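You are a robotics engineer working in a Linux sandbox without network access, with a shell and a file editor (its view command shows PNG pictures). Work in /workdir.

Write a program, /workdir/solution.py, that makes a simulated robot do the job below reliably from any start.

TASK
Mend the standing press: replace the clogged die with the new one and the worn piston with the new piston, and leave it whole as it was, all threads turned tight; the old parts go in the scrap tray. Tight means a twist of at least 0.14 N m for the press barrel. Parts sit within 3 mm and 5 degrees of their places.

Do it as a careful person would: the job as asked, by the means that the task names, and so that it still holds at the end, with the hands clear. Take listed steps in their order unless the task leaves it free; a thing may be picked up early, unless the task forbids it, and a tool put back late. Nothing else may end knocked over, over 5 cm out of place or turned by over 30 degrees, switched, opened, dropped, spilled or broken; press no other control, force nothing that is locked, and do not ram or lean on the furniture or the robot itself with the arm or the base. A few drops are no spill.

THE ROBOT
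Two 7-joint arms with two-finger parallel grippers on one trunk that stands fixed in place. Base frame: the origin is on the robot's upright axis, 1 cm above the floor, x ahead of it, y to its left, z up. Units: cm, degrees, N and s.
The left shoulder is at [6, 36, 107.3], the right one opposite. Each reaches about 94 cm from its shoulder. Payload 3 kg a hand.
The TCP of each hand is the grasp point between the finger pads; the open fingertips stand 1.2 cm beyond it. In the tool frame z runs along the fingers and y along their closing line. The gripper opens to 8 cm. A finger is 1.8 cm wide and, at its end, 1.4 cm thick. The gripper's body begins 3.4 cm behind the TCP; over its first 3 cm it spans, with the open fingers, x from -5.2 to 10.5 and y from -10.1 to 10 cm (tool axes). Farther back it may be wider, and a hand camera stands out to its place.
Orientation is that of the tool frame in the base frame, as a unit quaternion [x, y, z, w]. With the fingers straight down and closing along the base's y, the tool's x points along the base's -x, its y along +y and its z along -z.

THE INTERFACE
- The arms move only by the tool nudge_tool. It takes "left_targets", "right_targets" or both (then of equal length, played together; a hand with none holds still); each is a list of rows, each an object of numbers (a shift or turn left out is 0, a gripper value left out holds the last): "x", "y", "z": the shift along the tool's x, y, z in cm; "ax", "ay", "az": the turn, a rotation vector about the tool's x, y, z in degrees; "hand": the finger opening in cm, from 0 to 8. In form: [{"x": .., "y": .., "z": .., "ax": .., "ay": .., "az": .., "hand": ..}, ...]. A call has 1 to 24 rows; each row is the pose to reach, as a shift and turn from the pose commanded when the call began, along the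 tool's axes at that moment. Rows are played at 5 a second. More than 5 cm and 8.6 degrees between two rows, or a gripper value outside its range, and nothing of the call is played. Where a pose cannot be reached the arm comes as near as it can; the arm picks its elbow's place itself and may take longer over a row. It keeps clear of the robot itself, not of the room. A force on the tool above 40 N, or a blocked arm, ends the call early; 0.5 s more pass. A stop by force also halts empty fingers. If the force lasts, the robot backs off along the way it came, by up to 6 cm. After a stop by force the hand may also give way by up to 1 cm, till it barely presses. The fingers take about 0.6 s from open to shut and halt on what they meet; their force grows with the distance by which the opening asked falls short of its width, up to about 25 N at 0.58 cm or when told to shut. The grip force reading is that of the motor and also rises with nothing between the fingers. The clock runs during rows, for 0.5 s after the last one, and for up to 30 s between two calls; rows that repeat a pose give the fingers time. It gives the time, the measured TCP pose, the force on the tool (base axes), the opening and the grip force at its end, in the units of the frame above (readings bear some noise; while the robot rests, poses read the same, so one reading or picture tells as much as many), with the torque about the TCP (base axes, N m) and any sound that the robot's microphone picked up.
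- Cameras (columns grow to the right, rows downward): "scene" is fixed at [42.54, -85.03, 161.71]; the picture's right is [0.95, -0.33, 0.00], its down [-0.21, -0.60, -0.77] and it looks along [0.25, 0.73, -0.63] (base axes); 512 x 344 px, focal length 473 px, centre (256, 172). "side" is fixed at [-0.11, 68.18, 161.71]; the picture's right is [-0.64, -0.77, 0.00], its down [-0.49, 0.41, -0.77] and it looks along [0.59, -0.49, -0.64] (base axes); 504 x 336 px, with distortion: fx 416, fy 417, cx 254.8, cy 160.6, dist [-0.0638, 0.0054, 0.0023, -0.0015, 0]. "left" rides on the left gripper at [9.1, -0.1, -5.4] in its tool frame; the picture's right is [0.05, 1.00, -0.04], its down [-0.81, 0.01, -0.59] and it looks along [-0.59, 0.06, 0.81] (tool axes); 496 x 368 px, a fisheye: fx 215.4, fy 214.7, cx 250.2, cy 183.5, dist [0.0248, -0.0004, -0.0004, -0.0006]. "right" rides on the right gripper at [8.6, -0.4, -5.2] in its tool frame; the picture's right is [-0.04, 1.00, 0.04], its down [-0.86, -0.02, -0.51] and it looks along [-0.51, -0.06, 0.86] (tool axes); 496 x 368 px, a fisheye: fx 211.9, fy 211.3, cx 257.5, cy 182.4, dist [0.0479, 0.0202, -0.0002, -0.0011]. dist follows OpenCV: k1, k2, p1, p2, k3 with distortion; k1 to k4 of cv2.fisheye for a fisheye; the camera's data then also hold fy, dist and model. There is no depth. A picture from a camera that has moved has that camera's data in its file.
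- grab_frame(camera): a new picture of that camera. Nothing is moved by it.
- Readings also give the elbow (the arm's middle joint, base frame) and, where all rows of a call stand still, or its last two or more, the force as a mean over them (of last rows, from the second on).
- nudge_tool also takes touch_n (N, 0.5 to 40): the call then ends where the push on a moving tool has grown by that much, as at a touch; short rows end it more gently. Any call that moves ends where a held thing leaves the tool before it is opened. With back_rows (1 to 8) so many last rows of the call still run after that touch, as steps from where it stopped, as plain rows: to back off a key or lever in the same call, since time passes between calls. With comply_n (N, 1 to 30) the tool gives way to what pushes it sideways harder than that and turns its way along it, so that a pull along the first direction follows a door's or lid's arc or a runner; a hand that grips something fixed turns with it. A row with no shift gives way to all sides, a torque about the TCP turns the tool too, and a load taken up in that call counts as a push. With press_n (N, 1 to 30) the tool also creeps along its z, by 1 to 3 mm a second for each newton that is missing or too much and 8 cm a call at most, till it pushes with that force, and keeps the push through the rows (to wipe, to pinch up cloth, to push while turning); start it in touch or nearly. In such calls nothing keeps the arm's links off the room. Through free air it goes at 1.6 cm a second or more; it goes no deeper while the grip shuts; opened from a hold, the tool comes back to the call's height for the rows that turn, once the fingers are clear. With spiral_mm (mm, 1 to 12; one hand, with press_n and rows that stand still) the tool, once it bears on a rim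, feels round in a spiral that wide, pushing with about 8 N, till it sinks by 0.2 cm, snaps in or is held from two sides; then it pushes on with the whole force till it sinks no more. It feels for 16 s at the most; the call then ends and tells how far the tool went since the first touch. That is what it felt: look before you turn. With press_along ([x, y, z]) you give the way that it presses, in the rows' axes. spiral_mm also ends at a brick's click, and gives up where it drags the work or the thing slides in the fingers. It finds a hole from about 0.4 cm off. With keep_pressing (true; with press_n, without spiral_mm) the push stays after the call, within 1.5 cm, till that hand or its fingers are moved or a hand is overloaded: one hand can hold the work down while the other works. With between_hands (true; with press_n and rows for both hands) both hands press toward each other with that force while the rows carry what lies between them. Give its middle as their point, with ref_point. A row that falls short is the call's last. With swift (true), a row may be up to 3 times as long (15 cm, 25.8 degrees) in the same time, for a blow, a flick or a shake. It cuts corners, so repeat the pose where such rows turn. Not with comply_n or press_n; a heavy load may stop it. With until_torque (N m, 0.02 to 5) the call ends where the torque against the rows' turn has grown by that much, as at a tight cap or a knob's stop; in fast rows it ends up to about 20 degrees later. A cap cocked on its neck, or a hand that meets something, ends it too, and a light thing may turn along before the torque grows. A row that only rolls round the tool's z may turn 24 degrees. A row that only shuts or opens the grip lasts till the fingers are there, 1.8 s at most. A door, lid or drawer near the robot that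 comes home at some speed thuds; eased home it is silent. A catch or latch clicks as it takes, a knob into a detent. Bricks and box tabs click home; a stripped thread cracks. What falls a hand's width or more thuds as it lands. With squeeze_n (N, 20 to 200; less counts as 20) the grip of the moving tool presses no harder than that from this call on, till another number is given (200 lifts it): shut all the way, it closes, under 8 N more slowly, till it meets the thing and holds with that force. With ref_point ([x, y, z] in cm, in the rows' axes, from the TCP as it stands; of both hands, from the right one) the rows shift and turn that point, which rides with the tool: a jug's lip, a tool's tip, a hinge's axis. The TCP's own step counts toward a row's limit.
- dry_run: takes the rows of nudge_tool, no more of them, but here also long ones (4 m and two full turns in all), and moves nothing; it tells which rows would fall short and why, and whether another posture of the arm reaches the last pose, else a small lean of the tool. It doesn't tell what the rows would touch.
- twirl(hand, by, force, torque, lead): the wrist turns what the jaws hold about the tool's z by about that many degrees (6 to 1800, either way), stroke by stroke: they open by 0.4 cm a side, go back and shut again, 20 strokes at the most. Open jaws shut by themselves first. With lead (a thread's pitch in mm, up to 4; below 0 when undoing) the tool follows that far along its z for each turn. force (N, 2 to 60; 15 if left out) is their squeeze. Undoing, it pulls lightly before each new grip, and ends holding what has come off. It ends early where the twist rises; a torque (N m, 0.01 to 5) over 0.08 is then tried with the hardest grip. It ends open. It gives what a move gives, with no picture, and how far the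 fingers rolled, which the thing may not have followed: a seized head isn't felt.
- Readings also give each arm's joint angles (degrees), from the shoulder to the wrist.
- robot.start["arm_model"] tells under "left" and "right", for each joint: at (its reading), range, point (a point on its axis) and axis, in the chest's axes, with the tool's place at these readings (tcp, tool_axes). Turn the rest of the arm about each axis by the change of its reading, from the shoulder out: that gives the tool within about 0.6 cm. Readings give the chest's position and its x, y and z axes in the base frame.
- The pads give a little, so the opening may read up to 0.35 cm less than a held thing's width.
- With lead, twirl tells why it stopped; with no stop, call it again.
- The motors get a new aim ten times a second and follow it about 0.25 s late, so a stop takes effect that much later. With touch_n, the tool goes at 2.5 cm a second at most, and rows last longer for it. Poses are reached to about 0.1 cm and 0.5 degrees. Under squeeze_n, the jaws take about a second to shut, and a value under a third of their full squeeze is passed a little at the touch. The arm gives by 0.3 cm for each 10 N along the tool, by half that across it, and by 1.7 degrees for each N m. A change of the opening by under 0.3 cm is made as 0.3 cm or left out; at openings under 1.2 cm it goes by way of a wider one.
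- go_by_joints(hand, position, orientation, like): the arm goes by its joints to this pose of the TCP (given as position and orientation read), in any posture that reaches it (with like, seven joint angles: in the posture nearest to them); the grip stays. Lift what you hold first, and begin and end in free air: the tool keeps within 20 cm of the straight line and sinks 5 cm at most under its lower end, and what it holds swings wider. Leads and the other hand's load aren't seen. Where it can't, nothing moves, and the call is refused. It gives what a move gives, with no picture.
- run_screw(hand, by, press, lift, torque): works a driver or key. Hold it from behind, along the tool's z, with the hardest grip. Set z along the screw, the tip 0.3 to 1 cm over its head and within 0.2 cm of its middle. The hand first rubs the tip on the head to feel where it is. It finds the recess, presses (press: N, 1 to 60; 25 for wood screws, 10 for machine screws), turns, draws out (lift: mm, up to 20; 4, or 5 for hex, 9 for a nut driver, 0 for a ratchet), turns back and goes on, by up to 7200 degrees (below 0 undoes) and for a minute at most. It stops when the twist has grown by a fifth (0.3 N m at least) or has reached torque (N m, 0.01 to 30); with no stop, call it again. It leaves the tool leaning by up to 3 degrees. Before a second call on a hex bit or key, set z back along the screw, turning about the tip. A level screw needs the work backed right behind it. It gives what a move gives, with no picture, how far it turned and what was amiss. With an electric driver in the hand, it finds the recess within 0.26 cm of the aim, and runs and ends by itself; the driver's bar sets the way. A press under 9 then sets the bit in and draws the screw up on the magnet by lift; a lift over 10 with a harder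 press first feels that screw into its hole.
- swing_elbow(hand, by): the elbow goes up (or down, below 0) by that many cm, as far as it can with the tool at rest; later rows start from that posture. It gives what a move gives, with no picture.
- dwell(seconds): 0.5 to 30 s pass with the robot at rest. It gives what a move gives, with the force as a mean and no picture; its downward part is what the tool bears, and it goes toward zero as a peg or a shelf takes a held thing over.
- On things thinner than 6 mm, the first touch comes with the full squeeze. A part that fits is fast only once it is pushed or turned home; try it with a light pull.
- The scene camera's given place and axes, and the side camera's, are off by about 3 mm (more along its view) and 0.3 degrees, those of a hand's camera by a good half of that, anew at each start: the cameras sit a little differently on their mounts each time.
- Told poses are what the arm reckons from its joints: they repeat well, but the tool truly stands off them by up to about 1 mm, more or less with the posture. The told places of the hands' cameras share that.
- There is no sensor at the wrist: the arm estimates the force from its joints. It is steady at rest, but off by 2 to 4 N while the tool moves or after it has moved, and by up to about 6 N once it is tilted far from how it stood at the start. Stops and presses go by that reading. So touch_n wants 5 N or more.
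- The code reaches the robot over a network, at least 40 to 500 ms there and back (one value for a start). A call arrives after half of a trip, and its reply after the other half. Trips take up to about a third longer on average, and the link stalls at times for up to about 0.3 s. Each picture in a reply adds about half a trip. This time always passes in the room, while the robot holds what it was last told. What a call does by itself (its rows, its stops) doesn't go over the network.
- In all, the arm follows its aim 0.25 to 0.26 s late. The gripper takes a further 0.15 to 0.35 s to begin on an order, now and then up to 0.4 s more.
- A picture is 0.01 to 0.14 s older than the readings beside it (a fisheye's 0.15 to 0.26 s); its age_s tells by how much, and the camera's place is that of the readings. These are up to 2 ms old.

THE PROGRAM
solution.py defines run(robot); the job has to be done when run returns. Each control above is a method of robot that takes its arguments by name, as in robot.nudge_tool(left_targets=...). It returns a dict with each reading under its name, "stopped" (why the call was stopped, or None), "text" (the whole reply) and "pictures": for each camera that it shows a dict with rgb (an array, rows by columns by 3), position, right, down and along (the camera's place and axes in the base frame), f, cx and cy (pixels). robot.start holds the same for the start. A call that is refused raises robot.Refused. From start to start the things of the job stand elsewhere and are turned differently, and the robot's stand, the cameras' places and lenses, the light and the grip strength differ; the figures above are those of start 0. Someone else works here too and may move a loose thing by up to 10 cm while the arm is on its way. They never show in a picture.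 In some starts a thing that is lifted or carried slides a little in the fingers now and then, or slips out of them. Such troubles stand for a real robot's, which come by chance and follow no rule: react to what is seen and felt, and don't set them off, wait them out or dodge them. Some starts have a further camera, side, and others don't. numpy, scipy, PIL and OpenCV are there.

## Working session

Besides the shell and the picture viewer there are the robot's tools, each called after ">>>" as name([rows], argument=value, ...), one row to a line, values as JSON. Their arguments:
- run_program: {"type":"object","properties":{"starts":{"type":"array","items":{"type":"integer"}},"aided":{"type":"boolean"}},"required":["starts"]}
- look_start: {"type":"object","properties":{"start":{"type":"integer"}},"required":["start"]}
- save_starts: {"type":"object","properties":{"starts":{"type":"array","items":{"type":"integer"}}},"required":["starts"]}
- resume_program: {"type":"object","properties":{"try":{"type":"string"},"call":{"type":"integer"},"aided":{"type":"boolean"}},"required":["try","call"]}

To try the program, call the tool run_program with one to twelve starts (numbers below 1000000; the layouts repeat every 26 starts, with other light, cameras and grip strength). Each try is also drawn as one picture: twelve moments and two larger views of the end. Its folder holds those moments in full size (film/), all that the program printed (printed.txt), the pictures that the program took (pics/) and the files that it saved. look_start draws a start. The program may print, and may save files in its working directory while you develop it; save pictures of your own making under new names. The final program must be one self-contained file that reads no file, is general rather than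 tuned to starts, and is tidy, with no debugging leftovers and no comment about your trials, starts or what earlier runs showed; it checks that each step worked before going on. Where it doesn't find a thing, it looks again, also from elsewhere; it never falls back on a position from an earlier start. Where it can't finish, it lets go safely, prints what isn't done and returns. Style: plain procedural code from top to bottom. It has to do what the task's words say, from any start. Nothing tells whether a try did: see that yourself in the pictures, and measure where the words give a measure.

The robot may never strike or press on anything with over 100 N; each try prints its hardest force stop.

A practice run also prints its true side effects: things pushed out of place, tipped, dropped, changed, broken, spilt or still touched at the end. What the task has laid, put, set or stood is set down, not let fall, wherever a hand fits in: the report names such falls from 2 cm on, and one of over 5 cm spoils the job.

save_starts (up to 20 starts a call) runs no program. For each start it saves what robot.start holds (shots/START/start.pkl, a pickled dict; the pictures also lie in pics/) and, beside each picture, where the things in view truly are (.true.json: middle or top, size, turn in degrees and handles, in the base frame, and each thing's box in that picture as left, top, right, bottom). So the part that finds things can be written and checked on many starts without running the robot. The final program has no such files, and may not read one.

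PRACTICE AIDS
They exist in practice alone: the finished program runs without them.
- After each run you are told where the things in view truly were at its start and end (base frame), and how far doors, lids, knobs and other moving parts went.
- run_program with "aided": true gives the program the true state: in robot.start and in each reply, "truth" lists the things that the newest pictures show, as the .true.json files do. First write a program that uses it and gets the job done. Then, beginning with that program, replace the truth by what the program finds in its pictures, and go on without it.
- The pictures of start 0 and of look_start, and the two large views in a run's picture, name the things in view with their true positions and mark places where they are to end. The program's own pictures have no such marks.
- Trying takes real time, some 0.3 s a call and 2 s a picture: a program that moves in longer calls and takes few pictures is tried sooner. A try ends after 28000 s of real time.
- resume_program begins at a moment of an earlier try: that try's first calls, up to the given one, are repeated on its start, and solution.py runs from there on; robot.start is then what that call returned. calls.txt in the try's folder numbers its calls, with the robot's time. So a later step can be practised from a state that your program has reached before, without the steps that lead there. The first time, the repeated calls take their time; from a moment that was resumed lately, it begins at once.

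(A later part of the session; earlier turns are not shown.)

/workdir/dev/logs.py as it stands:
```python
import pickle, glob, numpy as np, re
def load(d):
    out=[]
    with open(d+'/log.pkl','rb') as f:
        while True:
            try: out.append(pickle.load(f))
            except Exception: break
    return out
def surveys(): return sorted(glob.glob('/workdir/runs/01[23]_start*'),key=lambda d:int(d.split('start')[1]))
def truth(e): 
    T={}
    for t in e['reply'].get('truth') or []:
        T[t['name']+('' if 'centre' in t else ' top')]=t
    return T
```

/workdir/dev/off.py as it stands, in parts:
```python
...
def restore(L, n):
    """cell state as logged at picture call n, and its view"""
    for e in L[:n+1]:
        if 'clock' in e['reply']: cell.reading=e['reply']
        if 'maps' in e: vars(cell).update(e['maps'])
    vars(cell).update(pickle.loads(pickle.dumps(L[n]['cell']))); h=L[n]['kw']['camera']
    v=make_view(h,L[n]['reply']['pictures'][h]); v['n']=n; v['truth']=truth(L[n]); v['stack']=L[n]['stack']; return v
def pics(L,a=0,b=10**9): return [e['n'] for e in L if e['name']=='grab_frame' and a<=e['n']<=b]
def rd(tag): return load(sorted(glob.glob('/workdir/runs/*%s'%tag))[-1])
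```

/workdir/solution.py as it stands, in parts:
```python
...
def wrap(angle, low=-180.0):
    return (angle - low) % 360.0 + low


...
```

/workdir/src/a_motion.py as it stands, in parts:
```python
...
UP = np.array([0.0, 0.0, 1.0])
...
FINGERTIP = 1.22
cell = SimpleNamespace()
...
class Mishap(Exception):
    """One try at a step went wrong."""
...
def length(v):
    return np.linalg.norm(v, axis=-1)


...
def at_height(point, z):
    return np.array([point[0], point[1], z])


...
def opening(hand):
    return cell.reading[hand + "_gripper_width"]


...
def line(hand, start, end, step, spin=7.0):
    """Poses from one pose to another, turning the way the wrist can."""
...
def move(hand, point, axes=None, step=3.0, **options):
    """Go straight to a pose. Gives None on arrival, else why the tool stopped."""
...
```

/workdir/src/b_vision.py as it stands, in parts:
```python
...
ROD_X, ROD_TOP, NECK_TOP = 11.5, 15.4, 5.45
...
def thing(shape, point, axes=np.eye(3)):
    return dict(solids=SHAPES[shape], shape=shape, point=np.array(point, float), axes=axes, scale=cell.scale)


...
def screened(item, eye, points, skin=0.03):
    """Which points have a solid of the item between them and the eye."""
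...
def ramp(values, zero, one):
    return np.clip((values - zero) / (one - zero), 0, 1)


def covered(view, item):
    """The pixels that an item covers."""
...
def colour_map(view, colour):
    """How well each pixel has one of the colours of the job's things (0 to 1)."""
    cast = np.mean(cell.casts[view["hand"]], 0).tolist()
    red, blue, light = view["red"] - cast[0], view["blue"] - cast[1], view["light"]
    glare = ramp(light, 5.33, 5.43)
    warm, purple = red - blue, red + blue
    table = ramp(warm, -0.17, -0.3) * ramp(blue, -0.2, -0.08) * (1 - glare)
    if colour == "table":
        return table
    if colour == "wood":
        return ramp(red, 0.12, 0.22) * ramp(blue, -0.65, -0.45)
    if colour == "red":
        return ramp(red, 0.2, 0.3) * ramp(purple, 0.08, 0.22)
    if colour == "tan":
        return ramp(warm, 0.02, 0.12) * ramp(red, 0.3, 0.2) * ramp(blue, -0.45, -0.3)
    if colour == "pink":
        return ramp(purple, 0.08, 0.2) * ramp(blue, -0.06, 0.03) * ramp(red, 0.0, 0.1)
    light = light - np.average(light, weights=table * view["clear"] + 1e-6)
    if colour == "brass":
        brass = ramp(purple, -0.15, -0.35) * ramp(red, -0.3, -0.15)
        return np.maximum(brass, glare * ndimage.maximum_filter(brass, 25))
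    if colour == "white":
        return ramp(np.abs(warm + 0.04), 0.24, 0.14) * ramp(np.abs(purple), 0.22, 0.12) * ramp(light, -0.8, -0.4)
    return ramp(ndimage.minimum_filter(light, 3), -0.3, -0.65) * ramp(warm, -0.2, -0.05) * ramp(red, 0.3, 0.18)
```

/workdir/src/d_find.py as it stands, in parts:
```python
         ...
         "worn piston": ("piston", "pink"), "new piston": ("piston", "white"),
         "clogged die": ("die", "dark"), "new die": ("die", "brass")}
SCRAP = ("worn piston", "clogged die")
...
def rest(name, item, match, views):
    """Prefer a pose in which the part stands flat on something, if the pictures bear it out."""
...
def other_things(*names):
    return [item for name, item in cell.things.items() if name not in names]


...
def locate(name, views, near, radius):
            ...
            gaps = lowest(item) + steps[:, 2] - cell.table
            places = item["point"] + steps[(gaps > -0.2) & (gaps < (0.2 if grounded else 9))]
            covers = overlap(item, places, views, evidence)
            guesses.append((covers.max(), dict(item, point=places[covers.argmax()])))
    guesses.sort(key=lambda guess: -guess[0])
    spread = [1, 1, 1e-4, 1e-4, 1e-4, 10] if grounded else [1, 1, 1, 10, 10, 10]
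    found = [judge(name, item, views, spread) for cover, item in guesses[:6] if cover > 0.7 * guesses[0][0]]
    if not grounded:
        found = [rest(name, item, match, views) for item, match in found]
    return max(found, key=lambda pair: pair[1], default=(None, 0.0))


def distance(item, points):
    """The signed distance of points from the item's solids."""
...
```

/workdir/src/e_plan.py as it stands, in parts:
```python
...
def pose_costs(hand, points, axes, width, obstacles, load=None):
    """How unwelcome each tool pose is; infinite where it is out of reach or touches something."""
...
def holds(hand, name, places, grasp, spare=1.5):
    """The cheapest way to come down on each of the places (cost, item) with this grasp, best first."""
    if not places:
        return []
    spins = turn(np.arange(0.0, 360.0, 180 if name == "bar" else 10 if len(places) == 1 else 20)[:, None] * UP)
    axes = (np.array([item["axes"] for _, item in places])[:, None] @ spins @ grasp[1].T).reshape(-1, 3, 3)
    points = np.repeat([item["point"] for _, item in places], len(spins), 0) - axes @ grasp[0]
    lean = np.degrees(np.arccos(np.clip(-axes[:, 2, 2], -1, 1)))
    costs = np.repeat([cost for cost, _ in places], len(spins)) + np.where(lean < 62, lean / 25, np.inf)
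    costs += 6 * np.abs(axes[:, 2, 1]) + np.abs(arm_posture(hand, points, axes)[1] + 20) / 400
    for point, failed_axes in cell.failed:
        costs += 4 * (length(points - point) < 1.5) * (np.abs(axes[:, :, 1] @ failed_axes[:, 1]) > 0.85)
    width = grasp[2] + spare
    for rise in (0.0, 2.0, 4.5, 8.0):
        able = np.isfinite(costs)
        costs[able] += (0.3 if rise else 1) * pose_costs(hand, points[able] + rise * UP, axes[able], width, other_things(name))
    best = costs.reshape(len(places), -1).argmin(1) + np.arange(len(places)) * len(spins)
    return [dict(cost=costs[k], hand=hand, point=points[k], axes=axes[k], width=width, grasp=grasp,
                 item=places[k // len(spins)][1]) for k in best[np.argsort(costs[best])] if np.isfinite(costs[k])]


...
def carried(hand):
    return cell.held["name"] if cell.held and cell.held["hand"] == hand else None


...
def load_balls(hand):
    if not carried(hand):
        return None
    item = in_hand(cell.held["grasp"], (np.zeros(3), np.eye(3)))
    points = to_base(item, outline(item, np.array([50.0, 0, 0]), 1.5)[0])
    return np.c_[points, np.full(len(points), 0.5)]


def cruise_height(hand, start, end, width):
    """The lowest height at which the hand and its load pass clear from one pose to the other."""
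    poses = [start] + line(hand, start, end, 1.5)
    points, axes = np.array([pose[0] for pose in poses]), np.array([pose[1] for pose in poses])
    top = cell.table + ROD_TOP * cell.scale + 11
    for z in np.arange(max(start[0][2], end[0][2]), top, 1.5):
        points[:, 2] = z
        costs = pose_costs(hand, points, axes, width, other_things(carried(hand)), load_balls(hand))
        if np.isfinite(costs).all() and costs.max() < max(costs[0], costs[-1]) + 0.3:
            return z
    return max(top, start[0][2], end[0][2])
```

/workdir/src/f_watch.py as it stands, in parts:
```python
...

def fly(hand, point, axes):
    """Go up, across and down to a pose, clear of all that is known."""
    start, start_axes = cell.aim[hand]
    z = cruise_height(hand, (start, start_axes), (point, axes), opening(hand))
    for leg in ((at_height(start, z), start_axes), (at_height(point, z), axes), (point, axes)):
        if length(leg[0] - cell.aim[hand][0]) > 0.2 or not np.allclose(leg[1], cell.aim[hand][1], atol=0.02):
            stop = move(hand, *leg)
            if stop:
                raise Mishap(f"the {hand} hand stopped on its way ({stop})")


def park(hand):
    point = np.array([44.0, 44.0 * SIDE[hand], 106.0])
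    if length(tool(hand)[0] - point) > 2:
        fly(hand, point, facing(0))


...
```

```bash
cd /workdir && cat > dev/t_tight.py <<'E'
exec(open('dev/off.py').read())
for tag in sys.argv[1:]:
    L=rd(tag); print(tag); rows=[]
    for e in L:
        if 'tighten' in e['stack'] and e['name']=='nudge_tool' and 'press_n' in e['kw']:
            r=e['reply']; T=truth(e); kw=e['kw']; h='right' if 'right_targets' in kw else 'left'
            rows.append((e['n'],kw[h+'_targets'][-1].get('az',0),r[h+'_position'][2],r[h+'_joint angles'][6],r[h+'_force'][2],r[h+'_moment'][2],r[h+'_finger_force'],T['press stand']['yaw'] if 'press stand' in T else np.nan,T['press barrel']['yaw'] if 'press barrel' in T else np.nan,bool(r['stopped'])))
    print(' '.join(('|' if r[1]==0 else '')+'%.0f'%(100*r[5]) for r in rows))
    rel=[wrap(b[8]-b[7]-a[8]+a[7]) for a,b in zip(rows,rows[1:])]
    k=[i for i,(d,r) in enumerate(zip(rel,rows[1:])) if r[1]>10 and abs(d)<0.8*min(r[1],100)]
    for r in rows[max(0,k[0]-1):k[0]+7] if k else rows[-6:]: print('  n%d az%.0f z%.2f q%.0f F%.1f M%.2f g%.1f stand %.0f barrel %.0f %s'%r)
E
python dev/t_tight.py 016_start3 016_start6 016_start22 016_start9 015_start3 015_start6; grep -l twirl runs/*/solution.py
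```

```text
016_start3
|5 2 9 22 18 13 16 1 20 |0 15 11 6 10 21 12 13 5 |11 6 19 11 -1 16 11 1 19 |13 6 5 2 7 19 21 17 12 |4 -1 9 14 10 10 16 9 15 |8 44 54 61 60
  n433 az30 z85.64 q-140 F8.6 M0.15 g38.9 stand -89 barrel 42 False
  n440 az0 z85.69 q77 F8.0 M0.08 g39.3 stand -88 barrel 42 False
  n441 az30 z85.66 q50 F4.3 M0.44 g39.0 stand -95 barrel 13 False
  n442 az30 z85.68 q23 F6.9 M0.54 g39.2 stand -124 barrel -15 False
  n443 az30 z85.65 q-4 F6.3 M0.61 g38.9 stand -153 barrel -44 False
  n444 az30 z85.01 q-31 F2.5 M0.60 g39.3 stand -180 barrel -71 False
016_start6
|0 -4 2 -11 3 -12 6 2 -2 |3 -5 -5 -1 -11 5 0 5 -5 |-15 -5 -7 1 11 2 2 0 7 |-11 -5 -12 1 7 3 20 7 -1 |-15 -15 -8 -11 7 -12 6 3 -4 |0 -3 -1 42 53 48 43 60 36 |-5 11 34 49 35 40 -8
  n435 az30 z84.67 q47 F8.1 M-0.03 g36.2 stand -75 barrel 157 False
  n436 az30 z84.66 q21 F6.8 M-0.01 g36.0 stand -75 barrel 127 False
  n437 az30 z84.60 q-6 F5.4 M0.42 g36.0 stand -75 barrel 104 False
  n438 az30 z84.37 q-32 F8.0 M0.53 g36.6 stand -75 barrel 103 False
  n439 az30 z84.36 q-59 F9.5 M0.48 g35.7 stand -76 barrel 103 False
  n440 az30 z84.36 q-86 F6.7 M0.43 g35.9 stand -76 barrel 102 False
  n441 az30 z84.36 q-113 F7.0 M0.60 g35.8 stand -78 barrel 101 False
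  n442 az30 z84.34 q-140 F7.8 M0.36 g36.2 stand -80 barrel 99 False
016_start22
|-4 6 1 -5 6 3 14 -1 0 |-4 9 -1 -1 -7 -10 6 5 0 |-13 -5 -2 -6 6 -7 1 -9 6 |-4 3 -2 1 5 -12 -10 11 -3 |4 4 -1 7 14 49 45 28 40 32 41
  n463 az30 z85.16 q-35 F7.3 M0.14 g36.2 stand -91 barrel -89 False
  n464 az30 z85.12 q-62 F7.1 M0.49 g35.9 stand -95 barrel -117 False
  n465 az30 z84.90 q-90 F5.6 M0.45 g36.2 stand -96 barrel -118 False
  n466 az30 z84.86 q-118 F6.4 M0.28 g36.2 stand -113 barrel -135 False
  n467 az30 z84.82 q-146 F8.1 M0.40 g36.1 stand -124 barrel -147 False
  n475 az5 z85.05 q73 F7.7 M0.32 g35.5 stand -124 barrel -147 False
  n476 az40 z84.83 q36 F7.4 M0.41 g36.9 stand -138 barrel -161 False
016_start9
|8 10 13 11 7 14 21 3 4 |0 3 0 11 14 6 10 12 17 |6 4 -4 16 3 9 6 9 15 |-4 0 3 15 -3 10 7 5 -6 |2 5 -7 -4 -4 10 16 12 16 |2 3 15 13 7 30 38 28 35 |9 43 29 31 13 |0 41 23 11
  n494 az30 z85.76 q-5 F7.7 M0.13 g24.8 stand -107 barrel 93 False
  n495 az30 z85.72 q-33 F8.2 M0.07 g25.5 stand -107 barrel 63 False
  n496 az30 z85.55 q-59 F7.6 M0.30 g25.4 stand -107 barrel 46 False
  n497 az30 z85.52 q-87 F5.8 M0.38 g25.1 stand -108 barrel 46 False
  n498 az30 z85.53 q-114 F6.9 M0.28 g24.4 stand -108 barrel 46 False
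  n499 az30 z85.53 q-142 F5.2 M0.35 g25.3 stand -108 barrel 45 False
  n507 az0 z85.86 q77 F7.7 M0.09 g24.9 stand -108 barrel 46 False
  n508 az30 z85.59 q50 F5.3 M0.43 g25.4 stand -108 barrel 45 False
015_start3
13 3 9 19 10 -4 0 23 2 4
  n908 az1 z85.91 q72 F10.4 M0.10 g38.8 stand -88 barrel 26 False
  n909 az240 z85.82 q-145 F7.6 M-0.04 g39.2 stand -88 barrel 147 False
  n919 az1 z85.85 q72 F9.5 M0.00 g38.9 stand -88 barrel 147 False
  n920 az240 z85.76 q-132 F-0.4 M0.23 g38.9 stand -88 barrel -78 True
  n928 az1 z85.70 q-37 F11.1 M0.02 g39.3 stand -88 barrel -79 False
  n929 az24 z85.68 q-58 F9.7 M0.04 g39.0 stand -88 barrel -103 False
015_start6
8 3 -6 6 -12 -4 2 0 2 11 0 -6 31 16
  n446 az240 z84.51 q-148 F9.7 M0.11 g36.2 stand -75 barrel 158 False
  n453 az1 z84.66 q68 F10.0 M0.00 g36.2 stand -75 barrel 156 False
  n454 az240 z84.55 q8 F-1.3 M-0.06 g35.9 stand -73 barrel 93 True
  n464 az1 z84.67 q-39 F10.1 M0.31 g36.2 stand -73 barrel 93 False
  n465 az24 z84.36 q-60 F9.5 M0.16 g35.9 stand -74 barrel 93 False
runs/005_start0/solution.py
```

```bash
cd /workdir && cat > dev/t_dark.py <<'E'
exec(open('dev/off.py').read())
for s in (2,3,4,6,9,11,20,22):
    L=rd('016_start%d'%s); T={}; D=[]; O={}
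    for n in pics(L,250)[:40]:
        v=restore(L,n); t=v['truth']
        cast=np.mean(cell.casts[v['hand']],0); tb=colour_map(v,'table'); lt=np.average(v['light'],weights=tb*v['clear']+1e-6)
        F=np.dstack([v['red']-cast[0],v['blue']-cast[1],ndimage.grey_opening(v['light'],5)-lt])
        for nm in ('clogged die','new die'):
            if nm in t and t[nm]['tilt']<3:
                it=thing('die',t[nm]['centre'])
                if length(it['point']-v['eye'])>25 or any(screened(o,v['eye'],it['point'][None]+.7*UP)[0] for k,o in cell.things.items() if 'die' not in k): continue
                m=ndimage.binary_erosion(covered(v,it),iterations=2)&(v['clear']>.5)
                if m.sum()>100: O.setdefault(nm,[]).append(F[m][::max(1,m.sum()//200)])
    for nm,D in O.items():
        D=np.vstack(D); print(s,nm[:3],len(D),*['%s %s'%(k,np.percentile(x,[8,50,92])) for k,x in (('r',D[:,0]),('b',D[:,1]),('warm',D[:,0]-D[:,1]),('pur',D[:,0]+D[:,1]),('l',D[:,2]))])
E
python dev/t_dark.py | sed 's/  */ /g'; python - <<'E'
exec(open('/workdir/dev/off.py').read())
out=[]
for d in sorted(glob.glob('/workdir/runs/01[236]_start*')):
    try: L=load(d)
    except Exception: continue
    g=[e['reply']['left_finger_force'] for e in L if 'left_finger_force' in e['reply']]
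    out.append('%s:%.0f'%(d.split('start')[1],max(g)))
print(*out)
E
```

```text
2 clo 1822 r [-0.04 0.07 0.23] b [-0.57 -0.24 -0.14] warm [0.16 0.31 0.81] pur [-0.4 -0.17 -0.1 ] l [-1.74 -0.43 0.08]
2 new 2197 r [-0.06 0.16 0.28] b [-1.32 -1.02 -0.1 ] warm [0.11 1.18 1.59] pur [-1.09 -0.88 -0.09] l [-0.69 -0.37 0.64]
3 clo 1321 r [-0.01 0.1 0.23] b [-0.5 -0.31 -0.14] warm [0.18 0.39 0.74] pur [-0.35 -0.2 -0.08] l [-1.55 -0.83 -0.03]
3 new 866 r [0.17 0.24 0.5 ] b [-2.04 -1.5 -1.02] warm [1.27 1.79 2.39] pur [-1.72 -1.23 -0.65] l [-1.53 -1.06 -0.45]
4 new 499 r [-0.03 0.11 0.24] b [-1.15 -0.84 -0.28] warm [0.3 0.94 1.34] pur [-0.98 -0.75 -0.14] l [-1.1 -0.56 -0.28]
4 clo 1816 r [0.02 0.09 0.19] b [-0.36 -0.15 -0.09] warm [0.13 0.24 0.54] pur [-0.22 -0.07 -0.01] l [-1.23 -0.26 0.09]
6 clo 1735 r [-0.02 0.1 0.25] b [-0.59 -0.29 -0.14] warm [0.14 0.39 0.84] pur [-0.4 -0.19 -0.1 ] l [-1.69 -0.81 -0.12]
6 new 5576 r [0.01 0.19 0.39] b [-1.4 -0.91 -0.46] warm [0.5 1.11 1.74] pur [-1.1 -0.71 -0.4 ] l [-1.07 -0.64 0.06]
9 clo 1751 r [0. 0.11 0.25] b [-0.4 -0.21 -0.11] warm [0.15 0.32 0.65] pur [-0.27 -0.09 -0.01] l [-1.79 -0.61 -0.18]
9 new 2963 r [-0.02 0.18 0.47] b [-1.23 -0.79 -0.04] warm [0.03 0.97 1.7 ] pur [-0.85 -0.6 -0.05] l [-1.17 -0.39 0.77]
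11 clo 452 r [0.04 0.17 0.37] b [-0.99 -0.31 -0.13] warm [0.18 0.47 1.23] pur [-0.73 -0.12 -0.04] l [-2.11 -0.81 -0.32]
11 new 428 r [-0.05 -0.05 0.05] b [-0.51 -0.08 0.11] warm [-0.16 0.07 0.52] pur [-0.51 -0.09 0.05] l [0.07 0.48 0.65]
20 clo 4005 r [0. 0.08 0.21] b [-0.62 -0.28 -0.14] warm [0.16 0.37 0.84] pur [-0.43 -0.2 -0.11] l [-1.24 -0.37 -0.01]
22 new 2321 r [-0.08 0.17 0.31] b [-1.01 -0.72 -0.25] warm [0.34 0.9 1.32] pur [-0.78 -0.57 -0.15] l [-0.99 -0.57 0.1 ]
22 clo 861 r [0.02 0.12 0.24] b [-0.37 -0.26 -0.15] warm [0.2 0.38 0.59] pur [-0.28 -0.13 -0.05] l [-1.4 -0.84 -0.33]
26:0 27:0 28:0 29:0 30:0 31:0 32:0 33:0 34:0 35:0 36:0 37:0 38:0 39:0 41:0 42:0 43:0 44:0 45:0 46:0 47:0 48:0 49:0 51:0 11:36 2:27 20:23 22:37 3:40 4:39 6:37 9:26
```

```bash
cd /workdir && python - <<'E'
exec(open('/workdir/dev/off.py').read())
for s in (2,3,4,6,9,11,20,22):
    L=rd('016_start%d'%s); rows=[]
    for e in L:
        if 'unscrew' in e['stack'] and e['name']=='nudge_tool' and 'press_n' in e['kw']:
            r=e['reply']; T=truth(e); h='right' if 'right_targets' in e['kw'] else 'left'
            rows.append((r[h+'_position'][2],r[h+'_moment'][2],T['press stand']['yaw'] if 'press stand' in T else np.nan,T['press barrel']['yaw']))
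    R=np.array(rows); print(s,'z',R[1:4,0]-R[0,0],'M',R[:4,1],'stand',R[[1,2,-1],2]-R[0,2],'barrel',wrap(np.diff(R[:4,3])),'Mmean %.2f sd %.2f'%(R[4:,1].mean(),R[4:,1].std()))
    d=[(L[k]['reply']['left_moment'][2]-L[k-1]['reply']['left_moment'][2]) for k in range(1,len(L)) if 'press_n' in L[k-1]['kw'] and L[k]['stack'][-1]=='grip']
    print('   drop',np.array(d))
E
tail -20 runs/016_start9/printed.txt; grep -n "twirl" runs/005_start0/solution.py runs/005_start0/calls.txt | head; grep -i -n "twirl\|rolled" runs/005_start0/printed.txt | cut -c1-400 | head -8
```

```text
2 z [-0.17 -0.16 -0.14] M [-0.08 -0.18  0.   -0.15] stand [0. 0. 1.] barrel [11. 30. 31.] Mmean -0.05 sd 0.05
   drop [-0.03 -0.02  0.02 -0.01 -0.02  0.01]
3 z [0.01 0.02 0.04] M [ 0.16  0.01  0.07 -0.01] stand [0. 0. 0.] barrel [30. 30. 30.] Mmean 0.07 sd 0.05
   drop [ 0.05  0.01 -0.02 -0.02  0.02  0.   -0.03  0.03 -0.01 -0.05  0.   -0.46]
4 z [0.01 0.02 0.  ] M [ 0.06  0.01 -0.04 -0.1 ] stand [0. 0. 0.] barrel [31. 30. 30.] Mmean -0.04 sd 0.11
   drop [ 0.   -0.03  0.   -0.01  0.    0.  ]
6 z [0.01 0.02 0.04] M [ 0.15  0.08  0.08 -0.01] stand [0. 0. 0.] barrel [30. 30. 30.] Mmean -0.05 sd 0.06
   drop [ 0.02 -0.02  0.    0.01  0.01  0.03 -0.01  0.   -0.02  0.03  0.01 -0.39  0.03]
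9 z [-0.01  0.    0.03] M [ 0.13  0.    0.07 -0.01] stand [0. 0. 0.] barrel [27. 30. 30.] Mmean 0.02 sd 0.06
   drop [ 0.02 -0.01  0.03  0.02 -0.03  0.01 -0.03  0.03 -0.02  0.04  0.   -0.28 -0.27 -0.02 -0.3   0.  ]
11 z [-0.02  0.    0.01] M [-0.04 -0.14 -0.05 -0.05] stand [0. 0. 0.] barrel [25. 31. 29.] Mmean -0.07 sd 0.06
   drop [-0.03 -0.03  0.02 -0.04  0.    0.  ]
20 z [-0.13 -0.12 -0.11] M [-0.07 -0.33 -0.09 -0.03] stand [1. 1. 1.] barrel [18. 30. 30.] Mmean -0.12 sd 0.09
   drop [ 0.01  0.02  0.01 -0.01 -0.03  0.02]
22 z [-0.07 -0.06 -0.02] M [-0.03  0.05  0.02 -0.03] stand [0. 0. 0.] barrel [21. 30. 30.] Mmean 0.02 sd 0.06
   drop [ 0.    0.04 -0.02 -0.01 -0.04  0.01 -0.01 -0.04 -0.04  0.   -0.46 -0.51]
The press is mended. | 619 calls 963 s
runs/005_start0/solution.py:75:    r = show(take(robot.twirl(hand='left', by=-720, force=25, lead=-3)))
runs/005_start0/calls.txt:64:64 153.8 s twirl
51:fingers rolled: -720.0
53:['stopped', 'text', 'clock', 'left_position', 'left_orientation', 'left_force', 'left_mean force', 'left_moment', 'left_gripper_width', 'left_finger_force', 'left_joint angles', 'left_elbow', 'right_position', 'right_orientation', 'right_force', 'right_mean force', 'right_moment', 'right_gripper_width', 'right_finger_force', 'right_joint angles', 'right_elbow', 'chest position', 'chest axes', '
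```

```bash
cd /workdir && python - <<'E'
import re
def sub(f,a,b,cnt=1):
    s=open(f).read(); assert a in s,(f,a); open(f,'w').write(s.replace(a,b,cnt))
def between(f,a,b,new):
    s=open(f).read(); i=s.index(a); j=s.index(b,i) if b else len(s); open(f,'w').write(s[:i]+new+s[j:])
open('dev/ed.py','w').write('''def sub(f,a,b,cnt=1):
    f='/workdir/src/'+f; s=open(f).read(); assert a in s,(f,a); open(f,'w').write(s.replace(a,b,cnt))
def between(f,a,b,new):
    f='/workdir/src/'+f; s=open(f).read(); i=s.index(a); j=s.index(b,i) if b else len(s); open(f,'w').write(s[:i]+new+s[j:])
''')
exec(open('dev/ed.py').read())
sub('b_vision.py','''    return ramp(ndimage.minimum_filter(light, 3), -0.3, -0.65) * ramp(warm, -0.2, -0.05) * ramp(red, 0.3, 0.18)
''','''    # Tarnished brass, with pale plugs in its holes.
    light = ndimage.grey_opening(light, 5)
    return ramp(warm - 0.1 * light, 0.0, 0.12) * ramp(red, 0.32, 0.22) * ramp(np.abs(purple + 0.22), 0.38, 0.24) \\
        * ramp(light, 0.35, 0.12)
''')
sub('d_find.py','("die", "dark")','("die", "tarnish")')
sub('d_find.py','''        found = [rest(name, item, match, views) for item, match in found]
''','''        found = [rest(name, item, match, views) for item, match in found
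                 if all(distance(other, item["point"][None]) > 0 for other in other_things(name, *cell.lost))]
''')
# closed fingers must not meet anything but the part
sub('e_plan.py','''    best = costs.reshape(len(places), -1)''','''    corners = [[x, y * grasp[2] / 2, FINGERTIP] for x in (-0.9, 0.9) for y in (-1, 1)]
    for item in other_things(name):
        able = np.isfinite(costs)
        gaps = distance(item, points[able, None] + corners @ axes[able].transpose(0, 2, 1))
        costs[able] += np.where((gaps > 0.06).all(1), 0, np.inf)
    best = costs.reshape(len(places), -1)''')
between('e_plan.py','def cruise_height',None,'''def cruise_height(hand, start, end, width):
    """The least height to which the ends of a straight way must be raised for the hand and its load to pass."""
    top = cell.table + ROD_TOP * cell.scale + 11
    for z in np.arange(min(start[0][2], end[0][2]), top, 1.5):
        first, last = ((at_height(point, max(z, point[2])), axes) for point, axes in (start, end))
        points, axes = map(np.array, zip(first, *line(hand, first, last, 1.5)))
        costs = pose_costs(hand, points, axes, width, other_things(carried(hand)), load_balls(hand))
        if np.isfinite(costs).all() and costs.max() < max(costs[0], costs[-1]) + 0.3:
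            return z
    return top
''')
between('f_watch.py','def fly','def park','''def fly(hand, point, axes):
    """Go up, across and down to a pose, clear of all that is known."""
    start, start_axes = cell.aim[hand]
    z = cruise_height(hand, (start, start_axes), (point, axes), opening(hand))
    legs = (at_height(start, max(z, start[2])), start_axes), (at_height(point, max(z, point[2])), axes), (point, axes)
    for leg in legs:
        if length(leg[0] - cell.aim[hand][0]) > 0.2 or not np.allclose(leg[1], cell.aim[hand][1], atol=0.02):
            stop = move(hand, *leg)
            if stop and (cell.reading["stopped"] or leg is legs[-1]):
                raise Mishap(f"the {hand} hand stopped on its way ({stop})")


''')
E
cat dev/t_plan.py; ls dev/*.pkl
```

```text
exec(open('dev/off.py').read())
import time
def desc(p):
    if p is None: return 'NONE'
    l=lambda q:length(swing(-UP,q['axes'][:,2]))
    s='%s%.0f'%(p['hand'][0].upper(),l(p))
    if 'put' in p: s+='>%.0f'%l(p['put'])
    return s+'(%.1f)'%(p['cost']+p.get('put',dict(cost=0))['cost'])
maps=[]
for f in sorted(glob.glob('dev/cell*.pkl')):
    if len(sys.argv)>1 and f[-6:-4] not in sys.argv[1:]: continue
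    cell.__dict__.update(pickle.load(open(f,'rb'))); cell.failed=[]; cell.held=None; cell.things['clogged die']=seat('clogged die'); print(f[-6:-4],end=' '); t=time.time()
    m=cv2.applyColorMap((np.sqrt(cell.clutter/30)*255).astype(np.uint8),cv2.COLORMAP_JET); m[cell.bare]=255; c=map_points(cell.table)
    def paint(it,col):
        for z in (.3,1,1.8,4): m[distance(it,c+z*UP)<0]=col
    for it in cell.things.values(): paint(it,(0,0,0))
    def tr(name,places,col):
        p=best_transfer(name,places); print(name[:6],desc(p),end=' ')
        if p: cell.things[name]=p['put']['item']; paint(cell.things[name],col)
        return p
    def inst(name):
        it=cell.things[name]; p=(picks(name,['left'],[grasp_for(it['shape'],0)])+[None])[0] if tilt(it)<1 else None
        if not p:
            if not tr(name,table_places(name),(0,160,0)): tr(name,table_places(name,True),(0,255,0)); tr(name,table_places(name),(0,160,0))
            p=(picks(name,['left'],[grasp_for(it['shape'],0)])+[None])[0]
        print('|',desc(p),desc((holds('left',name,[(0,seat(name))],grasp_for(it['shape'],0))+[None])[0]),end=' '); cell.things[name]=seat(name)
    tr('bar',table_places('bar'),(0,0,255)); tr('worn piston',tray_places('worn piston'),(255,0,255)); tr('barrel',table_places('barrel'),(0,180,220)); tr('clogged die',tray_places('clogged die'),(128,128,128))
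    for n in ('new die','barrel','new piston','bar'): inst(n)
    print('%.0fs'%(time.time()-t)); maps.append(label(cv2.resize(m[20:140,50:260][::-1,::-1],None,fx=1.3,fy=1.3,interpolation=0),f[-6:-4]))
sheet(maps,6)
dev/cell26.pkl
dev/cell27.pkl
dev/cell28.pkl
dev/cell29.pkl
dev/cell30.pkl
dev/cell31.pkl
dev/cell32.pkl
dev/cell33.pkl
dev/cell34.pkl
dev/cell35.pkl
dev/cell36.pkl
dev/cell37.pkl
dev/cell38.pkl
dev/cell39.pkl
dev/cell41.pkl
dev/cell42.pkl
dev/cell43.pkl
dev/cell44.pkl
dev/cell45.pkl
dev/cell46.pkl
dev/cell47.pkl
dev/cell48.pkl
dev/cell49.pkl
dev/cell51.pkl
```

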